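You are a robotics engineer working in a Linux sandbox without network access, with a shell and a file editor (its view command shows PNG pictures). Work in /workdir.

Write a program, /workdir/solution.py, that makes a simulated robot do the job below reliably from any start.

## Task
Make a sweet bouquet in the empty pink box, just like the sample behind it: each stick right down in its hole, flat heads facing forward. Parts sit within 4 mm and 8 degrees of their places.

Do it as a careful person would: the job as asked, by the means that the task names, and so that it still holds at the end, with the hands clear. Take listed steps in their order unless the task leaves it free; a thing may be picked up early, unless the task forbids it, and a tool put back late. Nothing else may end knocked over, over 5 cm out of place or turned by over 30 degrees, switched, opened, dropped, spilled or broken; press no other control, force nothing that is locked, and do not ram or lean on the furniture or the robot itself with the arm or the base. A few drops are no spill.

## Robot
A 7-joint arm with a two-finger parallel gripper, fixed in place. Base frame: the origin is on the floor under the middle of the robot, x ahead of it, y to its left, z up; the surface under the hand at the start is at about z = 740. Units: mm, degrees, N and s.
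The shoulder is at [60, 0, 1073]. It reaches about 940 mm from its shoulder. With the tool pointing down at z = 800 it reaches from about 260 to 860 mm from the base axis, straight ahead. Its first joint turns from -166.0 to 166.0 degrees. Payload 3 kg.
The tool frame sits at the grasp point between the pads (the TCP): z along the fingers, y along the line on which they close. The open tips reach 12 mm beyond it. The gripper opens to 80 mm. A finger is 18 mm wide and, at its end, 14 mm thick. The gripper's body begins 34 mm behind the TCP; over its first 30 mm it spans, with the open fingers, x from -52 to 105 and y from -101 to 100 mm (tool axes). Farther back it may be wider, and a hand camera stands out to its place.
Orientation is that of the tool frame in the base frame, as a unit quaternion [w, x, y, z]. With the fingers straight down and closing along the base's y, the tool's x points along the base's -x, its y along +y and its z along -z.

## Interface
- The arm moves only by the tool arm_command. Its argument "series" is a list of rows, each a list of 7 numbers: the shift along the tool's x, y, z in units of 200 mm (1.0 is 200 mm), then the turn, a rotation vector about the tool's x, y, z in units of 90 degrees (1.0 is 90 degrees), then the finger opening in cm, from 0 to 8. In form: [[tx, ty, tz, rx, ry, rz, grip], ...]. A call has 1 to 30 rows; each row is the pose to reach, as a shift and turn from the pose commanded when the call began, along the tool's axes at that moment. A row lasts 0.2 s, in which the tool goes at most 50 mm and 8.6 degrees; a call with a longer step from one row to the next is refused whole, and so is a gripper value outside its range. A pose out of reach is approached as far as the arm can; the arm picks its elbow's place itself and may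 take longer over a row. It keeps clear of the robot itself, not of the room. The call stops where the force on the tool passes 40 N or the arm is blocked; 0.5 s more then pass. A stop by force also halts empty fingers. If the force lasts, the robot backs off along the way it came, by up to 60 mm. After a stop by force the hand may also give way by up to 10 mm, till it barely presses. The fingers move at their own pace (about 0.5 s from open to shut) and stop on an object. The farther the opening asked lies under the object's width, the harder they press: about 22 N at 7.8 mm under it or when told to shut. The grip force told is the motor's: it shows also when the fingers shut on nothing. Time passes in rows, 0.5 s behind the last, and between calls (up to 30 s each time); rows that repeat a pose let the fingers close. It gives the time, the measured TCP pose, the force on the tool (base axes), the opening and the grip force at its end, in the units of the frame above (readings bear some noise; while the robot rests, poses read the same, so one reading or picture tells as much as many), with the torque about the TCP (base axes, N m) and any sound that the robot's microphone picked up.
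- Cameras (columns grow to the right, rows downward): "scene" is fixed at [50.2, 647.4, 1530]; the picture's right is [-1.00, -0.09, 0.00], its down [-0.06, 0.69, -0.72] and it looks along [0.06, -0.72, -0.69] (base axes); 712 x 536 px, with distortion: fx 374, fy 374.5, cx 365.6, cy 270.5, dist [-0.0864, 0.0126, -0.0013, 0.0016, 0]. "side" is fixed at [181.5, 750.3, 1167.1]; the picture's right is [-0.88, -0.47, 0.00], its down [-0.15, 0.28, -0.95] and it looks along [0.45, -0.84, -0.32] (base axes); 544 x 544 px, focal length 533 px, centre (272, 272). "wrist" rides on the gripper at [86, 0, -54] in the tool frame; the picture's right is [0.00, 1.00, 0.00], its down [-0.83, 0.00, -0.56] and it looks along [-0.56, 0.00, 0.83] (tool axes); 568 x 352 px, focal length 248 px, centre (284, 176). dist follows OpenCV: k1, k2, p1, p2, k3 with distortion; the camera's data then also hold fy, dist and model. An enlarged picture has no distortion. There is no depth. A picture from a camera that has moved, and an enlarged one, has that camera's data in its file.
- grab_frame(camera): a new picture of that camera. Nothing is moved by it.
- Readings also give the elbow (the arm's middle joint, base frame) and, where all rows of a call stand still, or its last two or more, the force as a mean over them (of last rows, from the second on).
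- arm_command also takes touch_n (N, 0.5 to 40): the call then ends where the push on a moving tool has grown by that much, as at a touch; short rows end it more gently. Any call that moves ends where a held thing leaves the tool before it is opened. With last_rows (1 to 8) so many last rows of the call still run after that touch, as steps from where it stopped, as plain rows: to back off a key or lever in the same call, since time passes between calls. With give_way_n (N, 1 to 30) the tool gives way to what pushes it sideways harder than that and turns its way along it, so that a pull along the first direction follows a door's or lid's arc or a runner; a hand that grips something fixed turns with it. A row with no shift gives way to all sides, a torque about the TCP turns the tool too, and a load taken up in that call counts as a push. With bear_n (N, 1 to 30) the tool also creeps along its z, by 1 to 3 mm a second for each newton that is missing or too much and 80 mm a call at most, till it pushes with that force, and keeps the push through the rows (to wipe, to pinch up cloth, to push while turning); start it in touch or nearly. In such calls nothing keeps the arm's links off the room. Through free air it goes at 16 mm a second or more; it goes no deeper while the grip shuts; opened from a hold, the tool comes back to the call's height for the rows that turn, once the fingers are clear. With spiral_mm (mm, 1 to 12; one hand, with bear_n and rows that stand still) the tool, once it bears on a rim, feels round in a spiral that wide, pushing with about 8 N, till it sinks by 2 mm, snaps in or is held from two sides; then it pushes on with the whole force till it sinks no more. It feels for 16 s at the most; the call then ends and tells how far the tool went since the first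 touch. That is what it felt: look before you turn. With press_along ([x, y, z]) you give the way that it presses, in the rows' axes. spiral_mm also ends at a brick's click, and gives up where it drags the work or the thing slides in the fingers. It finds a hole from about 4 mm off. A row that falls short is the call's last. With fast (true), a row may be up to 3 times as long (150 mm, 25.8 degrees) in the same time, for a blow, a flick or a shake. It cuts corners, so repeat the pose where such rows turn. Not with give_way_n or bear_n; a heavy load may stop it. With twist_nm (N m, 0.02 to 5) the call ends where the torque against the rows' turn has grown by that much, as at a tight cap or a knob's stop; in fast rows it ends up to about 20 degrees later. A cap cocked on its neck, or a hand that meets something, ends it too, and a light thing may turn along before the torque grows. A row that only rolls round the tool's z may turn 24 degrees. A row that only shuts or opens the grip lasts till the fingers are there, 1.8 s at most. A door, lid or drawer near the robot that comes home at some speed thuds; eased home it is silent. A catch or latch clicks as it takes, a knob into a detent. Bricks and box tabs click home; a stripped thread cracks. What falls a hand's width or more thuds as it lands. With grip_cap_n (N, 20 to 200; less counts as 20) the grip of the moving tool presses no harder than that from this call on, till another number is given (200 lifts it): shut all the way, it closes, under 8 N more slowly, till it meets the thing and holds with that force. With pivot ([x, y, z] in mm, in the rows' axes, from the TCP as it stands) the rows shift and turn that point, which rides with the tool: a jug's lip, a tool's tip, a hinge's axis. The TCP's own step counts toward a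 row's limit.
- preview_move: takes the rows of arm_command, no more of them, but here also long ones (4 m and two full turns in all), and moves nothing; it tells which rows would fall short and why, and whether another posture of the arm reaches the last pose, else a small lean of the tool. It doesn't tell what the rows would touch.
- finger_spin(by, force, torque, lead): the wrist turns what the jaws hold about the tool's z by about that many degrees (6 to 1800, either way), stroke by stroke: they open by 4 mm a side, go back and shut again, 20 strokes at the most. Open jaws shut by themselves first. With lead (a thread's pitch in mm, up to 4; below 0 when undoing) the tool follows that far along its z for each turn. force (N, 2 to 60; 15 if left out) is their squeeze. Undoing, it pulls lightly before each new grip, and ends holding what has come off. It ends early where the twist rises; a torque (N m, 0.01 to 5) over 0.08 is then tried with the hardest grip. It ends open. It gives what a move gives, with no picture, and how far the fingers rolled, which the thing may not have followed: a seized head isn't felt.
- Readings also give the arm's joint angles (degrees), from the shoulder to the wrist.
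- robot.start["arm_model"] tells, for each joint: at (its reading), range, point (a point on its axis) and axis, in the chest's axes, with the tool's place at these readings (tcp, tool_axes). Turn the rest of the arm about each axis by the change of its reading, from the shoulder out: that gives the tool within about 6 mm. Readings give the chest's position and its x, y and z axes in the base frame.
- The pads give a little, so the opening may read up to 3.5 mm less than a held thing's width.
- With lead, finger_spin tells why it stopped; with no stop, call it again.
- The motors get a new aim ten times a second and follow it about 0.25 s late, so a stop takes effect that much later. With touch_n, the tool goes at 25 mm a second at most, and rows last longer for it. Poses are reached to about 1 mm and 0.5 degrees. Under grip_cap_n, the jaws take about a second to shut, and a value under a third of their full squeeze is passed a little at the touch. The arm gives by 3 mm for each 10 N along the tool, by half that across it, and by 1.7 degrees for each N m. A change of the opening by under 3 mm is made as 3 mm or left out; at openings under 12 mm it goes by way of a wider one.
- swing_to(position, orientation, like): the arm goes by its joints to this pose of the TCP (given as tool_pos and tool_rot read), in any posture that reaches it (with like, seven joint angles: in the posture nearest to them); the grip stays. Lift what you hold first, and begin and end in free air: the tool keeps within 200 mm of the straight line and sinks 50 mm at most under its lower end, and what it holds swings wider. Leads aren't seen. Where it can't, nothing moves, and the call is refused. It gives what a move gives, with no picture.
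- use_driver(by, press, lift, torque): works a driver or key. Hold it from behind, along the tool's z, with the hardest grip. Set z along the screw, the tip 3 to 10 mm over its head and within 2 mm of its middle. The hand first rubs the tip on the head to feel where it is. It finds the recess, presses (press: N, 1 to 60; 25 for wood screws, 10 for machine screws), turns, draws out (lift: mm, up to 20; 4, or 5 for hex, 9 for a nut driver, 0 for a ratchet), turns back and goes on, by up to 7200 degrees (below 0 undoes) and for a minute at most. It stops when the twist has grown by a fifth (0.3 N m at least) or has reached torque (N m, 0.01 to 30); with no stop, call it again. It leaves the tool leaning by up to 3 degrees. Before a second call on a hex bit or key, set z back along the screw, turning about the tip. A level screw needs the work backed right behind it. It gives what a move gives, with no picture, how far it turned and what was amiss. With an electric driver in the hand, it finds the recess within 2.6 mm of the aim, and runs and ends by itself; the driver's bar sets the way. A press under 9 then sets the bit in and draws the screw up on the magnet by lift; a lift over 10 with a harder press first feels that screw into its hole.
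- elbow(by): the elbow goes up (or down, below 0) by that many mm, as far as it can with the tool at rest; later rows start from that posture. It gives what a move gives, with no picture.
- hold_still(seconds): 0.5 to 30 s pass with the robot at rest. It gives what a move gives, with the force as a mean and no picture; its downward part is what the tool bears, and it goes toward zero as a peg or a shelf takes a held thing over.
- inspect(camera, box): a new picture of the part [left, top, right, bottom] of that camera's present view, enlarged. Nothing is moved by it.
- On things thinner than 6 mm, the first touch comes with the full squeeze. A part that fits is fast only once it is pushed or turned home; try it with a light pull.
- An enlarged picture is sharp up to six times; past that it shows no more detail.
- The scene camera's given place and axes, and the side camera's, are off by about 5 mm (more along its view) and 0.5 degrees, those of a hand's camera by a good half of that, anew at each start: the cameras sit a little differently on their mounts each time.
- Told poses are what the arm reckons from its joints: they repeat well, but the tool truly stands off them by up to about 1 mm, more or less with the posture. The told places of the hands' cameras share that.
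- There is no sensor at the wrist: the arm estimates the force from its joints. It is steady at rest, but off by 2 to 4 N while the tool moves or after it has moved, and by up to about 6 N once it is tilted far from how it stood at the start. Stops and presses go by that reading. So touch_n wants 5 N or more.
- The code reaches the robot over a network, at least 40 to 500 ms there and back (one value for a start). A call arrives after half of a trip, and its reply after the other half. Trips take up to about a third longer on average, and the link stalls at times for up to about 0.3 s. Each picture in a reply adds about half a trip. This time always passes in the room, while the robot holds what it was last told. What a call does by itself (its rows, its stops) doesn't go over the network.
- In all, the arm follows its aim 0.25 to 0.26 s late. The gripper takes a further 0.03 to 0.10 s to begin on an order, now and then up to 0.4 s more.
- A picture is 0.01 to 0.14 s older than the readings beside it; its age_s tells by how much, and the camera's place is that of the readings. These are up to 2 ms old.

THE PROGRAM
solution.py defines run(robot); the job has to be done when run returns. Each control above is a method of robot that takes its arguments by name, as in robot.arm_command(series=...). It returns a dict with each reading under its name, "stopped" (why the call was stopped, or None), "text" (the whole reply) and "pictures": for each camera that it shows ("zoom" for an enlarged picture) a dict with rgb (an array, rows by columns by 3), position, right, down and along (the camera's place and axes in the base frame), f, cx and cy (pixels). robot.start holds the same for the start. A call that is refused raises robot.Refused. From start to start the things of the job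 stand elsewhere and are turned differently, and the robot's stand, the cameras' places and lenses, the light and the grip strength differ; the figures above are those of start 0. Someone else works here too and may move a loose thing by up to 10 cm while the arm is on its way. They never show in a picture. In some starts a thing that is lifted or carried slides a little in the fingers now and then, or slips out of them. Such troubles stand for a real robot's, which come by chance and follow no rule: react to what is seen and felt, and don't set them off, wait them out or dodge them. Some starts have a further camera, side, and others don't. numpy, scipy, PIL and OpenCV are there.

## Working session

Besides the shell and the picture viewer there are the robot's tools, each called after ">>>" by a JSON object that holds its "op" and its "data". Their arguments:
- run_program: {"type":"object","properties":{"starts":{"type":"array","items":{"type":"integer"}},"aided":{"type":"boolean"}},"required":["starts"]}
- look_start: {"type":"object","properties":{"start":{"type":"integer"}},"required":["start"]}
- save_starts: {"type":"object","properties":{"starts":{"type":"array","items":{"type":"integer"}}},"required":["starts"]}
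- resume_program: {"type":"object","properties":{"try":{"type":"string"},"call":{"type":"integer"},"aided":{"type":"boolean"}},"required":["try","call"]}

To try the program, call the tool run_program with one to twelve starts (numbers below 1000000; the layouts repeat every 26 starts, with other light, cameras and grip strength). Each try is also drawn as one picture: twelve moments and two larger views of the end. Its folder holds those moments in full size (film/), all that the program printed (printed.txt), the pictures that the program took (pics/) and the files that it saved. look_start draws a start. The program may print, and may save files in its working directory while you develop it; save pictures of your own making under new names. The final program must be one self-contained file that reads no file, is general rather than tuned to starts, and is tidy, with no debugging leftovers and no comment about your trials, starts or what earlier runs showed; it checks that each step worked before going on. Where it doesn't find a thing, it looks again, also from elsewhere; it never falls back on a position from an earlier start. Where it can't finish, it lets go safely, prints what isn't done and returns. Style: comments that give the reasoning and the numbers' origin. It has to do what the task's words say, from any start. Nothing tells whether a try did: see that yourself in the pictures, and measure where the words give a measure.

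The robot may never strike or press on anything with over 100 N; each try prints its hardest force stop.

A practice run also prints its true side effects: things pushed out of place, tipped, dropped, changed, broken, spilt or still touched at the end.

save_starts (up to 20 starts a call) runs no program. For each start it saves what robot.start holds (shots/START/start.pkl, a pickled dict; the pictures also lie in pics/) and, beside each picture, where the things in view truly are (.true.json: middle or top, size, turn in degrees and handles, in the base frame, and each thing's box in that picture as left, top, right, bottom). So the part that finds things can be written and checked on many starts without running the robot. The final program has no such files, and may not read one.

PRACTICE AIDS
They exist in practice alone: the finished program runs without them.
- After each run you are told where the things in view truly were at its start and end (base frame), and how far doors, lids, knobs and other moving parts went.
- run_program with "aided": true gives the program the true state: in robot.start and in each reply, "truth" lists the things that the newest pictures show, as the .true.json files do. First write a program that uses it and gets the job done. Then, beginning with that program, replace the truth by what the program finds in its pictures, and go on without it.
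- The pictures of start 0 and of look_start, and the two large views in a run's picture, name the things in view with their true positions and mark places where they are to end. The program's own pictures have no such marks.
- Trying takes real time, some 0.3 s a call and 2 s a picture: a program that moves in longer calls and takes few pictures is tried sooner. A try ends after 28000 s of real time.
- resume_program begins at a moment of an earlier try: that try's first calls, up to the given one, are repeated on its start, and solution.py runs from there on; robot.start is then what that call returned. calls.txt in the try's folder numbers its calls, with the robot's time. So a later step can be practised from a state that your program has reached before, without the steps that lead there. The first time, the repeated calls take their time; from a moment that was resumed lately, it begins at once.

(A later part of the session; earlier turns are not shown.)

```bash
cd /workdir; cat src/g_room.py src/h_scene.py
```

```text
# ---------------------------------------------------------------- keeping clear

FAR = 25.0          # more room than this counts for nothing
NEED = 2.0          # room at the work: about 1 mm each for the arm and for what it has seen
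FINGER_POINTS, PALM_POINTS = box_points(FINGER, 99), box_points(PALM, 45)
LAST_LINK = np.array([0, 0, -1.0]) * np.array([[140], [175], [210], [245]])


class Obstacles:
    """What the arm has to keep clear of. Rooms are in mm, for stacks of poses. Fingertips
    may come 2 mm nearer to a level top than to anything else, since its height is known
    best; the rest of the hand stays 3 mm farther off, the arm's links by their thickness."""

    def __init__(self, model, table, holders, sweets):
        self.model, self.table, self.holders = model, table, holders
        rims = [carry(holder.pose, holder.outline(4)[0]) for holder in holders]
        self.balls = np.vstack([[0, 0, 0, 0]] + [sweet.body() for sweet in sweets]
                               + [np.c_[rim, np.zeros(len(rim))] for rim in rims])
        self.tree = cKDTree(self.balls[:, :3])

    def to_solids(self, points):
        """Distance from the table, the walls, the pillars and the blocks."""
        room = np.minimum(points[..., 2] - self.table.z, self.table.distance(points))
        for holder in self.holders:
            near = np.abs(points - holder.pose[:3, 3]).max(-1) < 240
            near &= points[..., 2] < holder.pose[2, 3] + 4 * FAR
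            room[near] = np.minimum(room[near], holder.distance(points[near]))
        return room

    def to_balls(self, points, limit=FAR):
        distance, index = self.tree.query(points, distance_upper_bound=limit + STICK_RADIUS)
        return np.minimum(distance - self.balls[index % len(self.balls), 3], limit)

    def to_all(self, points, limit=FAR):
        return np.minimum(self.to_solids(points), self.to_balls(points, limit))

    def hand_room(self, tools, openings):
        openings = np.broadcast_to(openings, len(tools))
        finger = FINGER_POINTS + openings[:, None, None] / 2 * EY
        fingers = carry(tools, np.concatenate([finger, finger * (1, -1, 1)], 1))
        room = np.minimum(self.to_solids(fingers).min(1) + 2, self.to_solids(carry(tools, PALM_POINTS)).min(1) - 3)
        return np.minimum(room, hand_to_balls(tools, openings, self.balls))

    def arm_room(self, tools):
        """The links as balls; -1 also where the pose is within 4 degrees of a joint's limit."""
        q, slack = self.model.posture(tools)
        _, points, axes = self.model.forward(q)
        elbow, wrist = points[:, 3], points[:, 5]
        links = np.stack([wrist + 45 * axes[:, 5], wrist - 45 * axes[:, 5]]
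                         + [wrist + s * (elbow - wrist) for s in (0.25, 0.5, 0.75, 1)], 1)
        room = np.minimum(self.to_all(links, 80 + FAR).min(1) - 80,
                          self.to_all(carry(tools, LAST_LINK), 56 + FAR).min(1) - 56)
        return np.where(slack > 4, room, -1), q

    def sweet_room(self, kind, places):
        return (self.to_all(carry(places, kind.body[:, :3])) - kind.body[:, 3]).min(1)

    def in_sight(self, target, eyes):
        """Whether the lines from a target to the eyes are free, but for the first 35 mm."""
        lines = target + unit(eyes - target)[:, None] * np.arange(35, 260, 8)[:, None]
        return self.to_all(lines).min(1) > 6


def hand_to_balls(tools, openings, balls):
    room = np.full(len(tools), FAR)
    low, high = tools[:, :3, 3].min(0) - 200, tools[:, :3, 3].max(0) + 200
    balls = balls[((balls[:, :3] > low) & (balls[:, :3] < high)).all(1)]
    local = carry(inverse(tools), balls[:, :3])
    which, ball = np.nonzero(((local > PALM[:, 0].min(0) - FAR) & (local < (106 + FAR, 105 + FAR, 12 + FAR))).all(-1))
    local = local[which, ball]
    from_pad = np.c_[local[:, 0], np.abs(local[:, 1]) - openings[which] / 2, local[:, 2]]
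    for points, boxes, margin in ((from_pad, FINGER, 0), (local, PALM, 3)):
        for box in boxes:
            distance = box_distance(np.abs(points - box.mean(0)) - (box[1] - box[0]) / 2)
            np.minimum.at(room, which, distance - balls[ball, 3] - margin)
    return room


class Load:
    """A sweet in the hand, with its pose in the tool frame."""

    def __init__(self, sweet, grip):
        self.sweet, self.grip = sweet, grip


def stations_above(tool):
    """A pose and poses higher up, also nearer to the base and more upright, as reach and
    walls may ask for."""
    inward = -unit(tool[:3, 3] * (1, 1, 0))
    lean, _ = lean_and_yaw(tool[:3, :3])
    found = [tool]
    for height, (way, share) in itertools.product((930, 1000, 1080, 1150), ((0, 0), (70, 0.3), (180, 0.7))):
        if height > tool[2, 3] - way / 3:
            place = (*(tool[:3, 3] + way * inward)[:2], max(height, tool[2, 3]))
            found.append(pose(turn(-share * lean) @ tool[:3, :3], place))
    return np.array(found)


def find_way(arm, obstacles, start, goal, opening, load=None):
    """The shortest clear way from pose to pose, over a station above each end. Gives the
    poses to go to, one after the other, or None."""
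    def rooms(tools):
        room, q = obstacles.arm_room(tools)
        room = np.minimum(room, obstacles.hand_room(tools, opening))
        if load:
            room = np.minimum(room, obstacles.sweet_room(load.sweet.kind, tools @ load.grip))
        return room, q

    ends = np.array([start, goal])
    at_ends = np.minimum(rooms(ends)[0] - 1, NEED)

    def clear(tools):
        """The room asked for grows to 12 mm away from the ends, where the arm goes faster."""
        room, q = rooms(tools)
        moved = np.linalg.norm(carry(tools, 100 * np.eye(3))[:, None] - carry(ends, 100 * np.eye(3)), axis=-1).max(-1)
        return room >= np.minimum((at_ends + 0.12 * moved).min(1), 12), q

    checked = {}

    def leg_clear(a, b):
        key = a.tobytes() + b.tobytes()
        if key not in checked:
            good, q = clear(arm.path(a, b, step=10, degrees=3.5))
            checked[key] = good.all() and np.abs(np.diff(q, axis=0)).max() < 25
        return checked[key]

    def length(way):
        return sum(np.linalg.norm((b - a)[:3, 3]) + 30 * np.any(a != b) for a, b in zip(way, way[1:]))

    outs, ins = ([tools[0], *tools[1:][clear(tools[1:])[0]]] if len(tools) > 1 else tools
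                 for tools in map(stations_above, ends))
    for way in sorted(([start, a, b, goal] for a in outs for b in ins), key=length):
        legs = [(a, b) for a, b in zip(way, way[1:]) if np.any(a != b)]
        if all(leg_clear(*leg) for leg in legs[:1] + legs[:0:-1]):
            return [b for _, b in legs]
    return None


def view_poses(arm, obstacles, target, distance, wanted, opening):
    """Tool poses from which the camera looks at a target, as nearly as can be from the
    wanted direction; the best first. The target lies 6 degrees off the picture's middle,
    away from the fingers."""
    aside = unit(np.cross(wanted, (0.3, 0.9, 0.1)))
    offs = [(0, 0)] + list(itertools.product((14, 28, 42), range(0, 360, 45)))
    ways = np.array([turn(about * wanted) @ turn(off * aside) @ wanted for off, about in offs])
    ways = ways[ways[:, 2] > 0.55]
    rolls = pose(turn(np.arange(0, 360, 20)[:, None] * EZ) @ turn(-6 * EX))
    tools = (frame_of(-ways, (0.3, 0.9, 0), target + distance * ways)[:, None] @ rolls @ inverse(MOUNT)).reshape(-1, 4, 4)
    cost = np.repeat(angle_between(ways, wanted) + 25 * ~obstacles.in_sight(target, target + distance * ways), len(rolls))
    lean = angle_between(tools[:, :3, 2], -EZ)
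    room, q = obstacles.arm_room(tools)
    cost += 0.5 * np.maximum(lean - 30, 0) + 0.06 * np.abs(q - arm.joints()).max(1)
    good = (lean < 55) & (np.minimum(room, obstacles.hand_room(tools, opening)) > 15)
    return tools[good][np.argsort(cost[good])]


# ---------------------------------------------------------------- what is known of the scene

class Scene:
    """The table and the things on it, as the pictures have shown them so far."""

    def __init__(self, model):
        self.model, self.table = model, None
        self.box, self.sample, self.stands = bouquet_box("box"), bouquet_box("sample"), []
        self.sweets = []        # those of the kit, wherever they are
        self.pattern = []       # those of the sample

    def holders(self):
        found = [holder for holder in (self.box, *self.stands, self.sample) if holder.pose is not None]
        return found + [plinth(self.sample)] if self.sample.pose is not None else found

    def obstacles(self, without=(), also=()):
        sweets = [sweet for sweet in (*self.sweets, *self.pattern, *also) if sweet not in without]
        return Obstacles(self.model, self.table, self.holders(), sweets)

    def free_holes(self, holder):
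        taken = {sweet.hole for sweet in self.sweets + self.pattern if sweet.holder is holder}
        return [hole for hole in range(len(holder.holes)) if hole not in taken]

    def wanted(self, hole):
        """The sample's sweet in a hole."""
        return next((sweet for sweet in self.pattern if sweet.hole == hole), None)

    def placed(self, sweet):
        return sweet.holder is self.box and str(sweet) == str(self.wanted(sweet.hole)) and not sweet.amiss

    def unfilled(self):
        filled = {sweet.hole for sweet in self.sweets if self.placed(sweet)}
        return sorted(sweet.hole for sweet in self.pattern if sweet.hole not in filled)

    def kit(self):
        """The sweets that may be moved: those of the sample's sorts that are not in place yet."""
        sorts = {str(self.wanted(hole)) for hole in self.unfilled()}
        return [sweet for sweet in self.sweets if str(sweet) in sorts and not self.placed(sweet)]

    def refit_holder(self, holder, views, reaches=(4, 2, 1.5), **options):
        """Fits a block anew, with the sweets in it; leaves it as it was if it does not fit."""
        before = holder.pose
        if fit_holder(holder, views, reaches, self.free_holes(holder), **options) < 0.25:
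            holder.pose = before
            return False
        for sweet in self.sweets:
            if sweet.holder is holder:
                sweet.pose = holder.pose @ inverse(before) @ sweet.pose
        return True

    def find_box(self, views):
        """Other white patches (the card, the sample) have no holes: the box's are 0.2 to 0.5 darker."""
        places = [snap_to_holes(self.box, place, views)
                  for place in search_holder(self.box, views, self.table.z + self.box.size[2])]
        contrasts = [np.percentile(hole_contrast(self.box, place, views), 70) for place in places]
        self.box.pose = places[int(np.argmax(contrasts))] if max(contrasts, default=0) > 0.1 else None
        if self.box.pose is not None and not self.refit_holder(self.box, views, (8, 4, 2)):
            self.box.pose = None

    def find_stands(self, views):
        """A stand is nearly square, so only the fit of its rims tells which way it lies."""
        for place in search_holder(stand(), views, self.table.z + stand().size[2]):
            if self.table.inside(place[:3, 3]) > 50 and all(other.distance(place[:3, 3]) > 50 for other in self.holders()):
                blocks = stand(), stand()
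                for block, yaw in zip(blocks, (0, 90)):
                    block.pose = snap_to_holes(block, place @ pose(turn(yaw * EZ)), views)
                shares = [fit_holder(block, views, (4, 2, 1.5)) for block in blocks]
                if max(shares) > 0.25:
                    self.stands.append(blocks[int(np.argmax(shares))])

    def clear_views(self, sweet, views):
        """The views that show the most of a sweet, eight at the most, and their blind spots."""
        rated = []
        for view in views:
            if view.frames(sweet.pose[:3, 3], 10):
                blind = blind_spots(view, sweet, self.sweets + self.pattern, self.holders())
                rated.append((colour_share(sweet, [view], [blind])[1] * view.scale(sweet.pose[:3, 3]), view, blind))
        rated = sorted(rated, key=lambda entry: -entry[0])[:8]
        return [entry[1] for entry in rated], [entry[2] for entry in rated]

    def lying_flat(self, sweet):
        """The pose near a sweet's in which it lies flat on the table or a block, if there is one."""
        middle, up = sweet.pose[:3, 3], sweet.pose[:3, 2]
        levels = [self.table.z] + [holder.pose[2, 3] for holder in self.holders()]
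        gaps = np.array(levels) + sweet.kind.half[1] - middle[2]
        gap = gaps[np.abs(gaps).argmin()]
        if abs(gap) < 3 and sweet.kind is BALL:
            return shifted(sweet.pose, gap * EZ)
        if abs(gap) < 3 and abs(up[2]) < 0.04 and abs(sweet.pose[2, 1]) > 0.96:
            return frame_of(up * (1, 1, 0), sweet.pose[2, 1] * EZ, middle + gap * EZ)
        return None

    def refit(self, sweet, views, blinds, loosely=False):
        """Fits a sweet within what its support leaves free. Gives how well it fits, from 0
        to 1 (true ones score over 0.3), or None if too little of it is in view. For a sweet
        that is known, a third of its colour will do, as glare may take the rest."""
        def coloured():
            return min(1, colour_share(sweet, views, blinds)[0] * (1 if loosely else 3))

        if colour_share(sweet, views, blinds)[1] < 0.4:
            return None
        if sweet.holder:        # a stick is loose in its hole by 2 degrees, about the hole's middle
            anchor = sweet.holder.pose @ sweet.holder.holes[sweet.hole] @ pose(pos=-HOLE_DEPTH / 2 * EZ)
            spin = 20 if len(views) > 1 else 3      # one view hardly shows how a face is turned
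            return fit_sweet(sweet, views, blinds, anchor, (0.7, 0.7, 1, 1.5, 1.5, spin))[0] * coloured()
        leeway = (10, 10, 10, 15, 15, 15) if loosely else (4, 4, 1, 1.5, 1.5, 5)
        outline, stick = fit_sweet(sweet, views, blinds, pose(pos=sweet.pose[:3, 3]), leeway)
        flat = self.lying_flat(sweet)
        if flat is not None:
            sweet.pose, tilt = flat, 2 if sweet.kind is BALL else 0.2
            fit_sweet(sweet, views, blinds, pose(pos=flat[:3, 3]), (4, 4, 0.1, tilt, tilt, 5), (2.5, 2))
        return outline * coloured() * min(1, 0.3 + stick)

    def rate(self, sweet, views):
        """Fits a sweet that is only supposed so far, from other beginnings too if need be."""
        views, blinds = self.clear_views(sweet, views)
        slides = [] if sweet.holder else [pose(pos=side * sweet.kind.half[2] / 2 * EZ) for side in (-1, 1)]
        spins = [] if sweet.kind is BALL else [pose(turn(angle * EZ)) for angle in (-50, 50, 90)]
        best = (0, sweet.pose)
        for place in sweet.pose @ np.array([np.eye(4), *slides, *spins]):
            sweet.pose = place
            if best[0] < 0.45 and colour_share(sweet, views, blinds)[0] > 0.3:
                quality = self.refit(sweet, views, blinds, loosely=True) or 0
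                best = max(best, (quality, sweet.pose), key=lambda entry: entry[0])
        sweet.pose = best[1]
        return best[0] and best[0] * (1 - colour_around(sweet, views, blinds)) ** 2

    def admit(self, supposed, views, into, least=0.25):
        """Takes up the supposed sweets that fit and have their place to themselves, best
        first; a stick in a hole is likelier than a loose one."""
        def crowded(sweet):
            return any(np.linalg.norm((sweet.pose - other.pose)[:3, 3]) < (22 if alike(sweet.colour, other.colour) else 10)
                       or sweet.holder and (sweet.holder, sweet.hole) == (other.holder, other.hole)
                       for other in self.sweets + self.pattern)

        supposed = [sweet for sweet in supposed if not crowded(sweet)]
        for sweet in supposed:
            sweet.quality = self.rate(sweet, views)
        for sweet in sorted(supposed, key=lambda sweet: -sweet.quality - 0.15 * bool(sweet.holder)):
            if sweet.quality > least and not crowded(sweet):
                into.append(sweet)

    def read_holes(self, holder, views, into):
        """Supposes each sort in each free hole. Sweets that are known hide others, so it
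        is done till nothing more turns up."""
        count = -1
        while count < len(into):
            count = len(into)
            supposed = [Sweet(kind, colour, holder.seat(hole, kind), holder, hole)
                        for hole in self.free_holes(holder) for kind, colour in SORTS]
            self.admit([sweet for sweet in supposed if colour_share(sweet, views)[0] > 0.2], views, into)

    def bearers(self, colour, middle, views):
        """The sweets that a head of this colour at this place may belong to."""
        supposed = []
        for kind in [kind for kind in KINDS if colour in kind.colours]:
            supposed += [Sweet(kind, colour, frame_of(-way, EZ, middle))
                         for way in stick_directions(kind, middle, views, self.holders(), self.table)]
            supposed += [Sweet(kind, colour, holder.seat(hole, kind), holder, hole)
                         for holder in (self.box, *self.stands) for hole in self.free_holes(holder)
                         if np.linalg.norm(holder.seat(hole, kind)[:3, 3] - middle) < 10]
        return supposed

    def find_strays(self, views):
        heads = []
        for colour, middle in stray_heads(views, self.sweets + self.pattern, self.holders(), self.table):
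            if all(other != colour or np.linalg.norm(middle - place) > 15 for other, place in heads):
                heads.append((colour, middle))
        self.admit([sweet for head in heads for sweet in self.bearers(*head, views)], views, self.sweets)

    def review(self, sweet, views):
        """Decides anew, with close views, what a loose head belongs to, if to a sweet at all."""
        self.sweets.remove(sweet)
        count = len(self.sweets)
        self.admit([sweet] + self.bearers(sweet.colour, sweet.pose[:3, 3], views), views, self.sweets,
                   0.25 if sweet.kind is BOW else 0.35)
        del self.sweets[count + 1:]
        for found in self.sweets[count:]:
            found.seen_close = True

    def find_sweets(self, views):
        """Keeps the known sweets that are still in their places and looks for the others."""
        for sweet in list(self.sweets):
            quality = self.refit(sweet, *self.clear_views(sweet, views))
            if quality is not None and quality < 0.2:
                self.sweets.remove(sweet)
        for _ in range(2):
            for holder in (self.box, *self.stands):
                self.read_holes(holder, views, self.sweets)
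            self.find_strays(views)

    def lacking(self, load=None):
        """The sorts of the sample of which the kit has shown too few."""
        held = [load.sweet] if load else []
        wanted, found = (Counter(map(str, sweets)) for sweets in (self.pattern, self.sweets + held))
        return list(wanted - found)


class Unfinished(Exception):
    """The job cannot be carried on."""


class Surprise(Exception):
    """Something is not as the scene has it."""


class Surveyor:
    """Takes the camera about and keeps the scene up to date."""

    def __init__(self, robot):
        self.robot, self.arm, self.camera = robot, Arm(robot), Camera()
        self.scene = Scene(self.arm.model)

    def picture(self, target=None, width=None):
        """The wrist camera's whole view, or so many mm of it round a target."""
        if target is None:
            return View(self.robot.grab_frame(camera="wrist")["pictures"]["wrist"], self.camera, self.arm.width(), self.arm.load)
        whole = self.robot.start["pictures"]["wrist"]
        size = np.array(whole["rgb"].shape[1::-1])
        local = carry(inverse(self.arm.measured() @ MOUNT), target)
        half = size / 2 * np.clip(width * whole["f"] / local[2] / size[0], 1 / 6, 1)
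        middle = np.clip((whole["cx"], whole["cy"]) + whole["f"] * local[:2] / local[2], half, size - half)
        box = np.rint(np.r_[middle - half, middle + half]).astype(int).tolist()
        return View(self.robot.inspect(camera="wrist", box=box)["pictures"]["zoom"], self.camera, self.arm.width(), self.arm.load)

    def travel(self, goal, obstacles):
        """Goes to a pose by a clear way; False if there is none."""
        way = find_way(self.arm, obstacles, self.arm.aim, goal, self.arm.span(), self.arm.load)
        for station in way or []:
            if not self.arm.move(station):
                if self.arm.reading["stopped"]:
                    raise Surprise(f"the arm was stopped on its way ({self.arm.reading['stopped']})")
                return False
        return way is not None

    def look(self, target, distance, direction=EZ, width=None):
        """A list with one view of the target, or with none if the camera cannot get there."""
        obstacles = self.scene.obstacles()
        for tool in view_poses(self.arm, obstacles, target, distance, unit(direction), self.arm.span())[:12:3]:
            if self.travel(tool, obstacles):
                return [self.picture(target, width) if width else self.picture()]
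        return []

    def look_round(self, target, distance, width, count, first=0, slant=30):
        """Views of a target from evenly spread sides."""
        bearings = heading(-target) + first + (np.arange(count) - (count - 1) / 2) * 360 / max(count, 3)
        return [view for bearing in bearings
                for view in self.look(target, distance, turn(bearing * EZ) @ turn(slant * EY) @ EZ, width)]

    def first_look(self):
        """Nothing is known of the room yet but that the way back toward the base is free. From
        there, three views of 98 degrees each, 50 apart, show the table and its walls."""
        views = [View(self.robot.start["pictures"]["wrist"], self.camera, self.arm.width())]
        outward = self.arm.aim[:3, 3] * (1, 1, 0)
        place = 330 * unit(outward) + (TABLE_Z + 380) * EZ
        self.arm.move(pose(self.arm.aim[:3, :3], place))
        for aside in (-50, 0, 50):
            self.arm.move(pose(turn((heading(outward) + aside) * EZ) @ DOWN, place))
            views.append(self.picture())
        self.scene.table = Table(views, TABLE_Z)
        if not self.scene.table.found:
            raise Unfinished("the table was not found")
        return views

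    def tour(self, attempt):
        """Views from above of the table round the box, every 190 mm; each attempt has its
        own places and goes farther. From 430 mm the hand passes over all that is not yet known."""
        table, box = self.scene.table, self.scene.box
        middle = 650 * unit(self.arm.aim[:3, 3] * (1, 1, 0)) if box.pose is None else box.pose[:3, 3] * (1, 1, 0)
        steps = 190 * (np.arange(-4, 5) + 0.5 * (attempt % 2))
        around = lattice(steps + 63 * (attempt // 2), steps, [0]) @ table.axes.T
        targets = middle + around[np.linalg.norm(around, axis=1) < 450 + 100 * attempt] + table.z * EZ
        radius = np.linalg.norm(targets[:, :2], axis=1)
        wanted = (radius > 420) & (radius < 950) & (table.inside(targets) > 60) & (table.pillar_distance(targets) > -80)
        targets, views = list(targets[wanted]), []
        while targets:
            target = targets.pop(int(np.argmin(np.linalg.norm(targets - self.arm.aim[:3, 3], axis=1))))
            views += self.look(target, 430)
        return views

    def calibrate(self, views):
        """The box's holes, seen from all sides, tell how the camera really sits."""
        box = self.scene.box
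        close = self.look_round(box.pose[:3, 3], 290, 340, 4)
        if self.scene.refit_holder(box, views + close, (8, 4, 4, 2, 1.5, 1.5), calibrate=True):
            self.scene.table.z = box.pose[2, 3] - box.size[2]
        return close

    def read_sample(self, views):
        scene, sample = self.scene, self.scene.sample
        search_sample(sample, views, scene.table.z + PLINTH_HEIGHT + sample.size[2], scene.box)
        if sample.pose is None:
            return []
        middle, close = carry(sample.pose, 50 * EZ), []
        for aside in (-25, 25):
            close += self.look(middle, 330, sample.pose[:3, :3] @ turn(aside * EY) @ (0, -0.6, 1), 420)
        scene.pattern.clear()
        scene.refit_holder(sample, views + close, (8, 4, 2))
        scene.read_holes(sample, views + close, scene.pattern)
        return close

    def survey(self):
        """Finds all that the job needs, looking again from elsewhere for what is lacking."""
        scene = self.scene
        first = scene.table is None
        views = self.first_look() if first else []
        for attempt in range(4):
            if first and scene.box.pose is None:
                scene.find_box(views)
            views += self.tour(attempt)
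            if first:
                scene.table = Table(views, scene.table.z)
            for holder in (scene.box, *scene.stands):
                if holder.pose is not None and not scene.refit_holder(holder, views, (6, 3, 1.5)):
                    holder.pose = None
            scene.stands = [block for block in scene.stands if block.pose is not None]
            scene.sweets = [sweet for sweet in scene.sweets if not sweet.holder or sweet.holder.pose is not None]
            if scene.box.pose is None:
                scene.find_box(views)
            if scene.box.pose is None:
                continue
            if not self.camera.calibrated:
                views += self.calibrate(views)
                self.camera.calibrated = True
                scene.table = Table(views, scene.table.z)
            scene.find_stands(views)
            if first and (attempt or scene.free_holes(scene.sample)):
                views += self.read_sample(views)
            scene.table.set_pillars(scene.holders(), scene.sweets)
            scene.find_sweets(views)
            for sweet in [sweet for sweet in scene.sweets if not sweet.holder and not sweet.seen_close]:
                middle = carry(sweet.pose, sweet.kind.tip / 3)
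                views += self.look_round(middle, 250, 300, 2, 90 * attempt, 25)
                scene.review(sweet, views)
            if scene.lacking(self.arm.load):
                scene.find_sweets(views)
            scene.table.set_pillars(scene.holders(), scene.sweets)
            if not scene.lacking(self.arm.load) and not scene.free_holes(scene.sample):
                return views
        if scene.box.pose is None or not scene.pattern:
            raise Unfinished("the empty box or the sample was not found")
        return views
```

```bash
cd /workdir; cat src/i_plan.py
```

```text
# ---------------------------------------------------------------- planning the moves

GAP = 4.0           # between each pad and the head while the open hand comes or goes
HOVER = 60.0        # the hand stops and looks this far back from a sweet
DRAW = HOLE_DEPTH + 14      # out of a hole, to where the tip can be seen over it
DETOUR = 6.0        # what a second pick costs, against 9 for the least room allowed


class Grips:
    """Ways to hold a sweet: tool poses in its frame, the widths held and what each costs."""

    def __init__(self, holds, widths, costs):
        self.holds, self.widths, self.costs = np.array(holds), np.array(widths), np.array(costs)

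    def __len__(self):
        return len(self.costs)

    def __getitem__(self, index):
        return Grips(self.holds[index], self.widths[index], self.costs[index])

    def __add__(self, other):
        return Grips(*(np.concatenate([getattr(self, name), getattr(other, name)]) for name in ("holds", "widths", "costs")))

    def best(self, extra, count=None):
        """Those that stay possible with extra costs, the cheapest first."""
        costs = self.costs + extra
        return Grips(self.holds, self.widths, costs)[np.argsort(costs)[:np.isfinite(costs).sum()][:count]]


def flush(back, normal, beyond):
    """How far along a normal the TCP is when the finger's lowest corner (12 mm ahead of it and
    9 aside) reaches so far beyond: the way to take a thing off a level top with a leaning hand."""
    along = back @ normal
    return np.sign(along) * (12 * abs(along) + 9 * np.sqrt(max(1 - along ** 2, 0)) - beyond) * normal


def edge_choices(kind, tilts, rises, abouts, slides):
    """Grips on the rim of a flat head. Those with a rise stay that much short of the far face."""
    x, y, z = 2 * kind.half
    for tilt, rise in itertools.product(tilts, rises):
        back = turn(tilt * EX) @ EZ
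        if rise is None or abs(tilt) >= 30:
            place = 3 * back if rise is None else flush(back, EY, y / 2 - rise)
            cost = (1.5 if rise is None else 2 + rise / 3) + abs(tilt) / 30
            for about, slide in itertools.product(abouts if kind is SWIRL else (0,), slides):
                rot = turn(about * EY)          # a disc has many diameters
                slide *= 16 if kind is TOFFEE else 4
                yield (rot @ back, rot @ EX, rot @ (place + (slide + 7 * (kind is STAR)) * EZ), x,
                       cost + abs(about) / 25 + 2 * bool(slide))
            for side in (-1, 1) * (kind is TOFFEE and 45 <= abs(tilt)):         # lengthwise, beside the stick
                rot = turn(90 * EY)
                yield rot @ back, EZ, rot @ place + 14.5 * side * EX, z, cost + 6


def plain_choices(kind):
    """Yields the way back from the head, the line of closing, the TCP, the width and the cost.
    A grip on the flat faces from above is best, as it squares the head in the pads."""
    if kind is BALL:
        for about, tilt, roll in itertools.product(range(0, 360, 30), range(0, 121, 15), range(0, 180, 30)):
            rot = turn(about * EZ) @ turn(tilt * EY) @ turn(roll * EZ)
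            if tilt or not about:
                yield rot[:, 2], rot[:, 1], 5 * rot[:, 2], 2 * kind.half[0], tilt / 30
        return
    for tilt, depth in itertools.product(range(-90, 91, 15), (3, 9)):
        back = turn(tilt * EY) @ EZ
        if depth < kind.half[2] / 2:
            yield back, EY, depth * back, 2 * kind.half[1], abs(tilt) / 30
    yield from edge_choices(kind, range(-135, 136, 15), (None, 1.5), (0, -25, 25, -50, 50), (0,))


def tight_choices(kind):
    """More grips for a sweet that lies in a tight place, with its y upright: in finer steps,
    off the middle of the pads, and on the stick."""
    if kind is BALL:
        for about, tilt, slant in lattice(np.arange(0, 180, 7.5), range(-60, 61, 15), (-20, -10, 0, 10, 20)):
            rot = turn(-90 * EX) @ turn(about * EZ) @ turn(slant * EX) @ turn(tilt * EY)
            for aside, depth in ((0, 6), (-4, 6), (4, 6)):
                yield (rot[:, 2], rot[:, 1], rot @ (aside, 0, depth), 2 * kind.half[0],
                       1 + abs(aside) / 2 + angle_between(rot[:, 2], EZ) / 30)
    else:
        tilts = [side * tilt for side in (-1, 1) for tilt in range(40, 141, 10)]
        yield from edge_choices(kind, tilts, (1.5, 3.5), range(-50, 51, 10), (-1, 0, 1))
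    for below, about, tilt in lattice(np.arange(14, kind.reach - kind.neck - 5, 12), range(0, 360, 15), range(45, 136, 15)):
        rot, back = turn(about * EZ), turn(tilt * EX) @ EZ
        if kind is BALL or about % 45 == 0:
            yield (rot @ back, rot @ EX, rot @ flush(back, EY, 4.3) - (kind.neck + below) * EZ, 2 * STICK_RADIUS,
                   5 + below / 30 + tilt / 60 + abs(tilt - 90) / 20)


@functools.cache
def grips_of(kind, choices=plain_choices):
    """Each choice with the camera on either side, unless the hand itself would meet the sweet."""
    backs, closings, places, widths, costs = (np.array(column * 2) for column in zip(*choices(kind)))
    closings[len(closings) // 2:] *= -1
    grips = Grips(frame_of(-backs, closings, places), widths, costs)
    room = np.min([hand_to_balls(backed(grips.holds, by), grips.widths + 2 * GAP, kind.body) for by in (0, 15, 30)], 0)
    return grips[room > 1]


def tightness(room):
    """The cost of little room: none from 8 mm on, and no way under what is needed."""
    return np.where(room < NEED, np.inf, np.maximum(8 - room, 0) ** 2 / 4)


def leaning(tools):
    """The cost of a tool far from upright; level is the most that the table allows."""
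    lean = angle_between(tools[:, :3, 2], -EZ)
    return np.where(lean > 92, np.inf, np.maximum(lean - 45, 0) / 15)


class Spot:
    """A place for a sweet, with the way out of it."""

    def __init__(self, place, holder=None, hole=None, cost=0.0):
        self.pose, self.holder, self.hole, self.cost = place, holder, hole, cost
        self.out = DRAW * (place[:3, 2] if holder else EZ)


class Move:
    """One sweet's trip: how it is held and lifted, and where it goes."""

    def __init__(self, sweet, hold, width, out, spot, cost):
        self.sweet, self.hold, self.width, self.out, self.spot, self.cost = sweet, hold, width, out, spot, cost


def rate_grips(obstacles, grips, places, outs):
    """What it costs to use grips at places: the open hand comes in along its fingers, and
    the shut hand goes the way out (or the same in reverse). Infinite where it cannot."""
    tools = places @ grips.holds
    costs, tight = leaning(tools), np.zeros(len(grips))
    stages = [(backed(tools, by), 2 * GAP) for by in (0, HOVER / 3, HOVER * 2 / 3, HOVER)]
    stages += [(shifted(tools, share * outs), 0) for share in (0.5, 1)]
    for poses, gap in stages:
        alive = np.isfinite(costs + tight)
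        if alive.any():
            room = obstacles.hand_room(poses[alive], grips.widths[alive] + gap)
            tight[alive] = np.maximum(tight[alive], tightness(room)) + 0.1 * tightness(room)
    first = np.zeros((len(grips), 7))
    for stage in (0, 3, 5):
        alive = np.isfinite(costs + tight)
        if alive.any():
            room, q = obstacles.arm_room(stages[stage][0][alive])
            first[alive] = q if stage == 0 else first[alive]
            costs[alive] += tightness(room) / 3 + np.where(np.abs(q - first[alive]).max(1) < 40, 0, np.inf)
    return costs + tight


def way_out(sweet, obstacles):
    """How a sweet is lifted: out of its hole, or as nearly straight up as takes it away from
    all that it touches. None if something lies on it."""
    if sweet.holder:
        ways = (sweet.holder.pose @ sweet.holder.holes[sweet.hole])[None, :3, 2]
    else:
        ways = [EZ] + [turn(about * EZ) @ turn(slant * EY) @ EZ for slant in (25, 50) for about in range(0, 360, 45)]
    body = sweet.body()[sweet.kind.body[:, 2] > HOLE_DEPTH + 4 - sweet.kind.reach] if sweet.holder else sweet.body()
    for way in ways:
        room = obstacles.to_all(body[:, :3] + span(0, DRAW, 3)[:, None, None] * way) - body[:, 3]
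        if (room > np.minimum(room[0], 1) - 2).all():       # a brush of 2 mm is within what is known
            return DRAW * way
    return None


def costs_at(spots, grips, obstacles):
    """For each spot, the least that any of the grips costs there."""
    if not spots or not len(grips):
        return np.full(len(spots), np.inf)
    spot, grip = lattice(range(len(spots)), range(len(grips))).T
    places, outs = np.array([one.pose for one in spots]), np.array([one.out for one in spots])
    return (grips.costs[grip] + rate_grips(obstacles, grips[grip], places[spot], outs[spot])).reshape(len(spots), -1).min(1)


def priced(spots, costs):
    for spot, cost in zip(spots, costs):
        spot.cost = cost
    return [spot for spot in spots if np.isfinite(spot.cost)]


def cheapest_moves(sweet, picks, out, spots, obstacles):
    """Pairs of grip and spot are tried in the order of the least that they could cost, till
    no cheaper one is to be had."""
    if not spots or not len(picks):
        return []
    grip, spot = lattice(range(len(picks)), range(len(spots))).T
    places, outs, extras = (np.array([getattr(one, name) for one in spots])[spot] for name in ("pose", "out", "cost"))
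    known = picks.costs[grip] + extras
    least = known + leaning(places @ picks.holds[grip])
    order, moves = np.argsort(least)[:min(np.isfinite(least).sum(), 3000)], []
    for batch in np.split(order, range(150, len(order), 150)):
        if not len(batch) or len(moves) > 3 and moves[0].cost < least[batch[0]] + 1.5:
            break
        costs = known[batch] + rate_grips(obstacles, picks[grip[batch]], places[batch], outs[batch])
        moves += [Move(sweet, picks.holds[grip[i]], picks.widths[grip[i]], out, spots[spot[i]], cost)
                  for i, cost in zip(batch, costs) if np.isfinite(cost)]
        moves.sort(key=lambda move: move.cost)
    return moves[:8]


class Lane:
    """The room that the hand and a sweet need: the hand's poses, and the sweet's shifts."""

    def __init__(self, sweet, tools, opening, shifts):
        self.tools, self.openings = np.array(tools), np.full(len(tools), opening)
        self.swept = cKDTree((sweet.body()[:, :3] + shifts[:, None]).reshape(-1, 3))
        self.links = cKDTree(carry(self.tools, LAST_LINK).reshape(-1, 3))

    def blocked_by(self, kind, place):
        body = np.c_[carry(place, kind.body[:, :3]), kind.body[:, 3]]
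        return (hand_to_balls(self.tools, self.openings, body).min() < 5
                or self.swept.query(body[:, :3])[0].min() < 4 or self.links.query(body[:, :3])[0].min() < 65)


def pick_lane(sweet, hold, width):
    tool = sweet.pose @ hold
    tools = [backed(tool, by) for by in (0, 30, HOVER)] + [shifted(tool, DRAW * EZ)]
    return Lane(sweet, tools, width + 2 * GAP, span(8, DRAW, 4)[:, None] * EZ)


class Drag:
    """A lying sweet that no grip can reach is pressed by the shut fingertips and drawn along."""

    def __init__(self, sweet, tool, by, cost):
        self.sweet, self.tool, self.by, self.cost = sweet, tool, by, cost

    def lane(self):
        shifts = span(0, 1, 0.1)[:, None] * self.by
        tools = [shifted(self.tool, shift + height * EZ) for shift in shifts for height in (0, HOVER)]
        return Lane(self.sweet, tools, 0, np.r_[shifts, 8 * EZ[None]] + 3 * EZ)


def presses(sweet):
    """Tool poses with the lowest part of the shut fingertips (18 by 28 mm) on a head. They
    keep their hold on it up to a lean of 30 degrees."""
    rots = np.array([turn(about * EZ) @ turn(lean * EY) @ turn(roll * EZ) @ DOWN for lean in (0, 10, 20, 30)
                     for about in range(0, 360 if lean else 1, 30) for roll in range(0, 360, 30 if lean else 10)])
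    lowest = np.c_[np.clip(-10 * rots[:, 2, :2], -1, 1) * (9, 14), np.full(len(rots), 12)]
    top = (*sweet.pose[:2, 3], sweet.body()[:, 2].max())
    return pose(rots, top - (rots @ lowest[..., None])[..., 0])


def rate_presses(obstacles, tools):
    """What it costs to come straight down to these poses with the fingers shut, or to leave them."""
    costs = angle_between(tools[:, :3, 2], -EZ) / 15
    for height in (0, HOVER / 2, HOVER):
        alive = np.isfinite(costs)
        if alive.any():
            costs[alive] += tightness(obstacles.hand_room(shifted(tools[alive], height * EZ), 0)) / (1 + height / 20)
    for height in (0, HOVER):
        alive = np.isfinite(costs)
        if alive.any():
            costs[alive] += tightness(obstacles.arm_room(shifted(tools[alive], height * EZ))[0]) / 3
    return costs


def straight_drags(sweet, obstacles):
    """Drags of up to 150 mm along which the sweet brushes no harder against anything than now."""
    tools = presses(sweet)
    costs = rate_presses(obstacles, tools)
    order = np.argsort(costs)[:min(np.isfinite(costs).sum(), 150)]
    tools, costs, body, drags = tools[order], costs[order], sweet.body(), []
    least = np.minimum(obstacles.to_all(body[:, :3] + 2 * EZ) - body[:, 3], 1) - 1
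    under = sweet.pose[:3, 3] - (sweet.kind.half[1] + 12) * EZ
    for about in range(0, 360, 20):
        alive, worst = np.arange(len(tools)), costs.copy()
        for length in range(10, 151, 10):
            by = length * turn(about * EZ) @ EX
            if (not len(alive) or (obstacles.to_all(body[:, :3] + by + 2 * EZ) - body[:, 3] < least).any()
                    or obstacles.to_solids((under + by)[None])[0] > -6 or obstacles.table.inside(under + by) < 50):
                break
            worst[alive] = np.maximum(worst[alive], tightness(obstacles.hand_room(shifted(tools[alive], by), 0)))
            alive = alive[np.isfinite(worst[alive])]
            best = alive[np.argsort(worst[alive])[:12]]
            if length % 30 == 0 or length == 20:
                totals = np.maximum(worst[best], rate_presses(obstacles, shifted(tools[best], by)))
                if np.isfinite(totals).any():
                    drags.append(Drag(sweet, tools[best[totals.argmin()]], by, totals.min() + length / 60))
    return drags


class Planner:
    """Chooses the next move. The box is filled row by row from its lowest sweets to its
    tallest, so that the hand always passes over what is in it already."""

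    def __init__(self, arm, scene):
        self.arm, self.scene = arm, scene
        self.failed = []            # tool poses at which a grip has failed
        self.detours = Counter()    # by sort: how often one was moved, but not into the box

    def shunned(self, tools):
        """The cost of coming near where the hand has failed before."""
        marks = carry(tools, 40 * np.eye(3))
        return sum(4 * (np.abs(marks - carry(tool, 40 * np.eye(3))).max((1, 2)) < 20) for tool in self.failed)

    def picks(self, sweet, obstacles):
        """The grips by which a sweet can be taken from where it is, and its way out."""
        if self.arm.load:
            return Grips([inverse(self.arm.load.grip)], [self.arm.width()], [0.0]), None
        found, out = grips_of(sweet.kind)[:0], way_out(sweet, obstacles)
        for choices in (plain_choices, tight_choices):
            if out is not None and (choices is plain_choices or not sweet.holder and found.costs.min(initial=99) > DETOUR):
                grips = grips_of(sweet.kind, choices)
                grips = grips.best(rate_grips(obstacles, grips, sweet.pose, out) + self.shunned(sweet.pose @ grips.holds), 120)
                found = (found + grips).best(0, 120)
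        return found, out

    def seats(self, sweet, holder, holes, obstacles):
        """In the box a flat head faces forward, with either face; elsewhere it may turn freely."""
        kind = sweet.kind
        spins = range(0, 360, 180 if holder is self.scene.box and kind is not BALL else 30)
        above = kind.body[kind.body[:, 2] > HOLE_DEPTH + 5 - kind.reach]
        spots = [Spot(holder.seat(hole, kind) @ pose(turn(spin * EZ)), holder, hole) for hole in holes for spin in spins
                 if hole in self.scene.free_holes(holder) or (holder, hole) == (sweet.holder, sweet.hole)]
        return [spot for spot in spots if (obstacles.to_all(
            carry(spot.pose, above[:, :3]) + np.array([0, 0.5, 1])[:, None, None] * spot.out) - above[:, 3]).min() > 0]

    def goals(self, sweet, holes, obstacles):
        return self.seats(sweet, self.scene.box, [hole for hole in holes if str(self.scene.wanted(hole)) == str(sweet)], obstacles)

    def stand_spots(self, sweet, goals, obstacles):
        """Holes of the stands in which a sweet can be taken anew, by a grip that suits a goal.
        One that is only put aside has no goal yet, and any plain grip will do."""
        spots = [spot for block in self.scene.stands for spot in self.seats(sweet, block, self.scene.free_holes(block), obstacles)]
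        grips = grips_of(sweet.kind).best(0, 60)
        grips = grips.best(np.min([rate_grips(obstacles, grips, goal.pose, goal.out) for goal in goals] or [0], 0), 8)
        costs = costs_at(spots, grips, obstacles)
        return priced(spots, (costs if goals else np.minimum(costs, DETOUR)) + DETOUR * (1 + self.detours[str(sweet)] / 2))

    def table_spots(self, sweet, obstacles):
        """Places where a sweet can lie in the open and be taken from beyond its head, by a
        hand that leans 45 degrees, and so leans no more than that when it has righted it."""
        table, kind = self.scene.table, sweet.kind
        heads = lattice(np.arange(-800, 801, 60), np.arange(-800, 801, 60), [table.z + kind.half[1] + 1])
        radius = np.linalg.norm(heads[:, :2], axis=1)
        heads = heads[(radius > 380) & (radius < 760) & (table.inside(heads) > 100)]
        around = lattice(span(-120, 120, 30), span(-120, 120, 30), [45])
        heads = heads[obstacles.to_all(heads[:, None] + around, 40).min(1) > 25]
        heads = heads[np.argsort(np.linalg.norm(heads - self.scene.box.pose[:3, 3], axis=1))[:12:2]]
        spots = [Spot(frame_of(turn(yaw * EZ) @ EX, face * EZ, head))
                 for head in heads for yaw in range(0, 360, 30) for face in (-1, 1)]
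        spots = [spot for spot in spots if table.inside(carry(spot.pose, kind.tip)) > 30
                 and obstacles.sweet_room(kind, shifted(spot.pose, 20 * EZ)[None])[0] > 15]
        grips = grips_of(kind)
        grips = grips[(np.abs(grips.holds[:, 0, 1]) > 0.99) & (np.abs(np.abs(grips.holds[:, 1, 2]) - 0.707) < 0.01)
                      & (grips.holds[:, 2, 2] < 0)]
        return priced(spots, costs_at(spots, grips, obstacles) + DETOUR * (2 + self.detours[str(sweet)]))

    def passable(self, move):
        """Whether the arm has a way to the sweet, and with it to its spot."""
        arm, sweet = self.arm, move.sweet
        start = arm.aim if arm.load else shifted(sweet.pose @ move.hold, move.out)
        goal = shifted(move.spot.pose @ move.hold, move.spot.out)
        load = Load(sweet, inverse(move.hold))
        if find_way(arm, self.scene.obstacles([sweet]), start, goal, move.width, load) is None:
            return False
        hover = backed(sweet.pose @ move.hold, HOVER)
        return arm.load or find_way(arm, self.scene.obstacles(), arm.aim, hover, move.width + 2 * GAP) is not None

    def first_passable(self, moves):
        return next((move for move in sorted(moves, key=lambda move: move.cost)[:12] if self.passable(move)), None)

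    def route(self, sweets, holes, lane=None, aside=False, only_easy=False):
        """A move that takes one of the sweets toward one of the box's holes: straight there if
        that is easy, else by way of a stand or of the open table, for a better grip. With
        `aside` it is enough that the sweet leaves its place. It is not put down in `lane`."""
        def moves_to(spots, sweet, picks, out, obstacles):
            spots = [spot for spot in spots if not (lane and lane.blocked_by(sweet.kind, spot.pose))]
            return cheapest_moves(sweet, picks, out, spots, obstacles)

        cases, moves = [], []
        for sweet in sweets:
            obstacles = self.scene.obstacles([sweet])
            goals = self.goals(sweet, holes, obstacles)
            picks, out = self.picks(sweet, obstacles) if goals or aside else ([], None)
            if len(picks):
                cases.append((goals, (sweet, picks, out, obstacles)))
                direct = moves_to(*cases[-1][:1], *cases[-1][1])
                moves += direct
                easy = self.first_passable(move for move in direct if move.cost < 1.5 * DETOUR)
                if easy:
                    return easy
        if only_easy:
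            return None
        for goals, case in cases:
            if min((move.cost for move in moves), default=np.inf) > 2.5 * DETOUR or case is cases[0][1]:
                moves += moves_to(self.stand_spots(case[0], goals, case[3]), *case)
        for _, case in cases:
            if min((move.cost for move in moves), default=np.inf) > 3 * DETOUR and not case[0].holder:
                moves += moves_to(self.table_spots(case[0], case[3]), *case)
        return self.first_passable(moves)

    def drags(self, sweet, obstacles):
        """Drags after which a sweet can be taken, the best first."""
        if sweet.holder or sweet.kind is BALL or self.detours[str(sweet)] > 8 or way_out(sweet, obstacles) is None:
            return []
        drags = straight_drags(sweet, obstacles)
        grips = grips_of(sweet.kind)
        grips = grips[np.isfinite(leaning(sweet.pose @ grips.holds)) & (np.abs((sweet.pose @ grips.holds)[:, 2, 1]) < 0.3)]
        ends = costs_at([Spot(shifted(sweet.pose, drag.by)) for drag in drags], grips, obstacles)
        for drag, end in zip(drags, ends):
            drag.cost += DETOUR + 2 * end + np.sum(self.shunned(drag.tool[None]))
        return sorted((drag for drag in drags if np.isfinite(drag.cost)), key=lambda drag: drag.cost)

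    def drag(self, sweets):
        drags = [drag for sweet in sweets for drag in self.drags(sweet, self.scene.obstacles([sweet]))[:3]]
        return next((drag for drag in sorted(drags, key=lambda drag: drag.cost) if find_way(
            self.arm, self.scene.obstacles(), self.arm.aim, shifted(drag.tool, HOVER * EZ), 0)), None)

    def unblock(self, sweets, holes):
        """A move that takes another sweet out of the way of the pick or drag that the fewest block."""
        scene, options = self.scene, []
        for sweet in sweets:
            movable = [other for other in scene.kit() if other is not sweet and self.detours[str(other)] <= 8]
            obstacles = scene.obstacles([sweet, *movable])
            picks, _ = self.picks(sweet, obstacles)
            lanes = [(cost, pick_lane(sweet, hold, width)) for hold, width, cost in zip(picks.holds[:20], picks.widths, picks.costs)]
            if picks.costs.min(initial=99) > 2 * DETOUR:
                lanes += [(drag.cost, drag.lane()) for drag in self.drags(sweet, obstacles)[:8]]
            for cost, lane in lanes:
                blockers = [other for other in movable if lane.blocked_by(other.kind, other.pose)]
                options.append((cost + DETOUR * len(blockers), lane, blockers))
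        for _, lane, blockers in sorted((option for option in options if option[2]), key=lambda option: option[0])[:5]:
            move = self.route(blockers, holes, lane, aside=True) or self.drag(blockers)
            if move:
                return move
        return None

    def advance(self, sweets, holes, aside=False):
        """A move that brings one of the sweets nearer to the box: itself, or what is in its way."""
        move = self.route(sweets, holes, aside=aside)
        if move is None or move.cost > 4.5 * DETOUR:
            move = self.drag(sweets) or move
        return move or self.unblock(sweets, holes)

    def later(self, holes):
        """The obstacles as they will be when these holes are filled and the kit is gone."""
        box = self.scene.box
        filled = [Sweet(one.kind, one.colour, box.seat(one.hole, one.kind)) for one in self.scene.pattern if one.hole in holes]
        return self.scene.obstacles(self.scene.kit(), filled)

    def shut_in(self, sweet, rows):
        """Whether the sweets that go into the box before it would make a sweet hard to take."""
        if self.scene.box.distance(sweet.pose[:3, 3]) > 160:
            return False
        last = max(i for i, row in enumerate(rows) if str(sweet) in [str(self.scene.wanted(hole)) for hole in row])
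        now, then = (self.picks(sweet, self.later(holes))[0].costs.min(initial=np.inf) for holes in ([], sum(rows[:last + 1], [])))
        return then >= max(now + 3, DETOUR)

    def rows(self):
        """The holes still to be filled, row by row. The front row may come last if the hand
        can still get at it then: in the stand its sweets are hemmed in by taller ones."""
        box, holes = self.scene.box, self.scene.unfilled()
        rows = [list(row) for _, row in itertools.groupby(holes, key=lambda hole: box.holes[hole, 1, 3])]
        if len(rows) > 1 and rows[0] == [0]:
            kind = self.scene.wanted(0).kind
            if costs_at([Spot(box.seat(0, kind), box)], grips_of(kind), self.later(holes[1:]))[0] < 1.5 * DETOUR:
                rows.append(rows.pop(0))
        return rows

    def next_move(self):
        """The move to make now, or None if there is nothing more that can be done."""
        def needed(holes):
            sorts = {str(self.scene.wanted(hole)) for hole in holes}
            return sorted((sweet for sweet in self.scene.kit() if str(sweet) in sorts), key=lambda sweet: bool(sweet.holder))

        rows = self.rows()
        if not rows:
            return None
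        now = rows[0] + [0] * (rows[-1] == [0])
        if self.arm.load:
            return self.route([self.arm.load.sweet], now, aside=True)
        urgent = [sweet for sweet in needed(sum(rows, [])) if not sweet.holder and self.shut_in(sweet, rows)]
        move = urgent and self.advance(urgent, now, aside=True)
        move = move or rows[0] != now and self.route(needed([0]), [0], only_easy=True)
        for row in rows:
            move = move or self.advance(needed(row), row)
        return move or None
```

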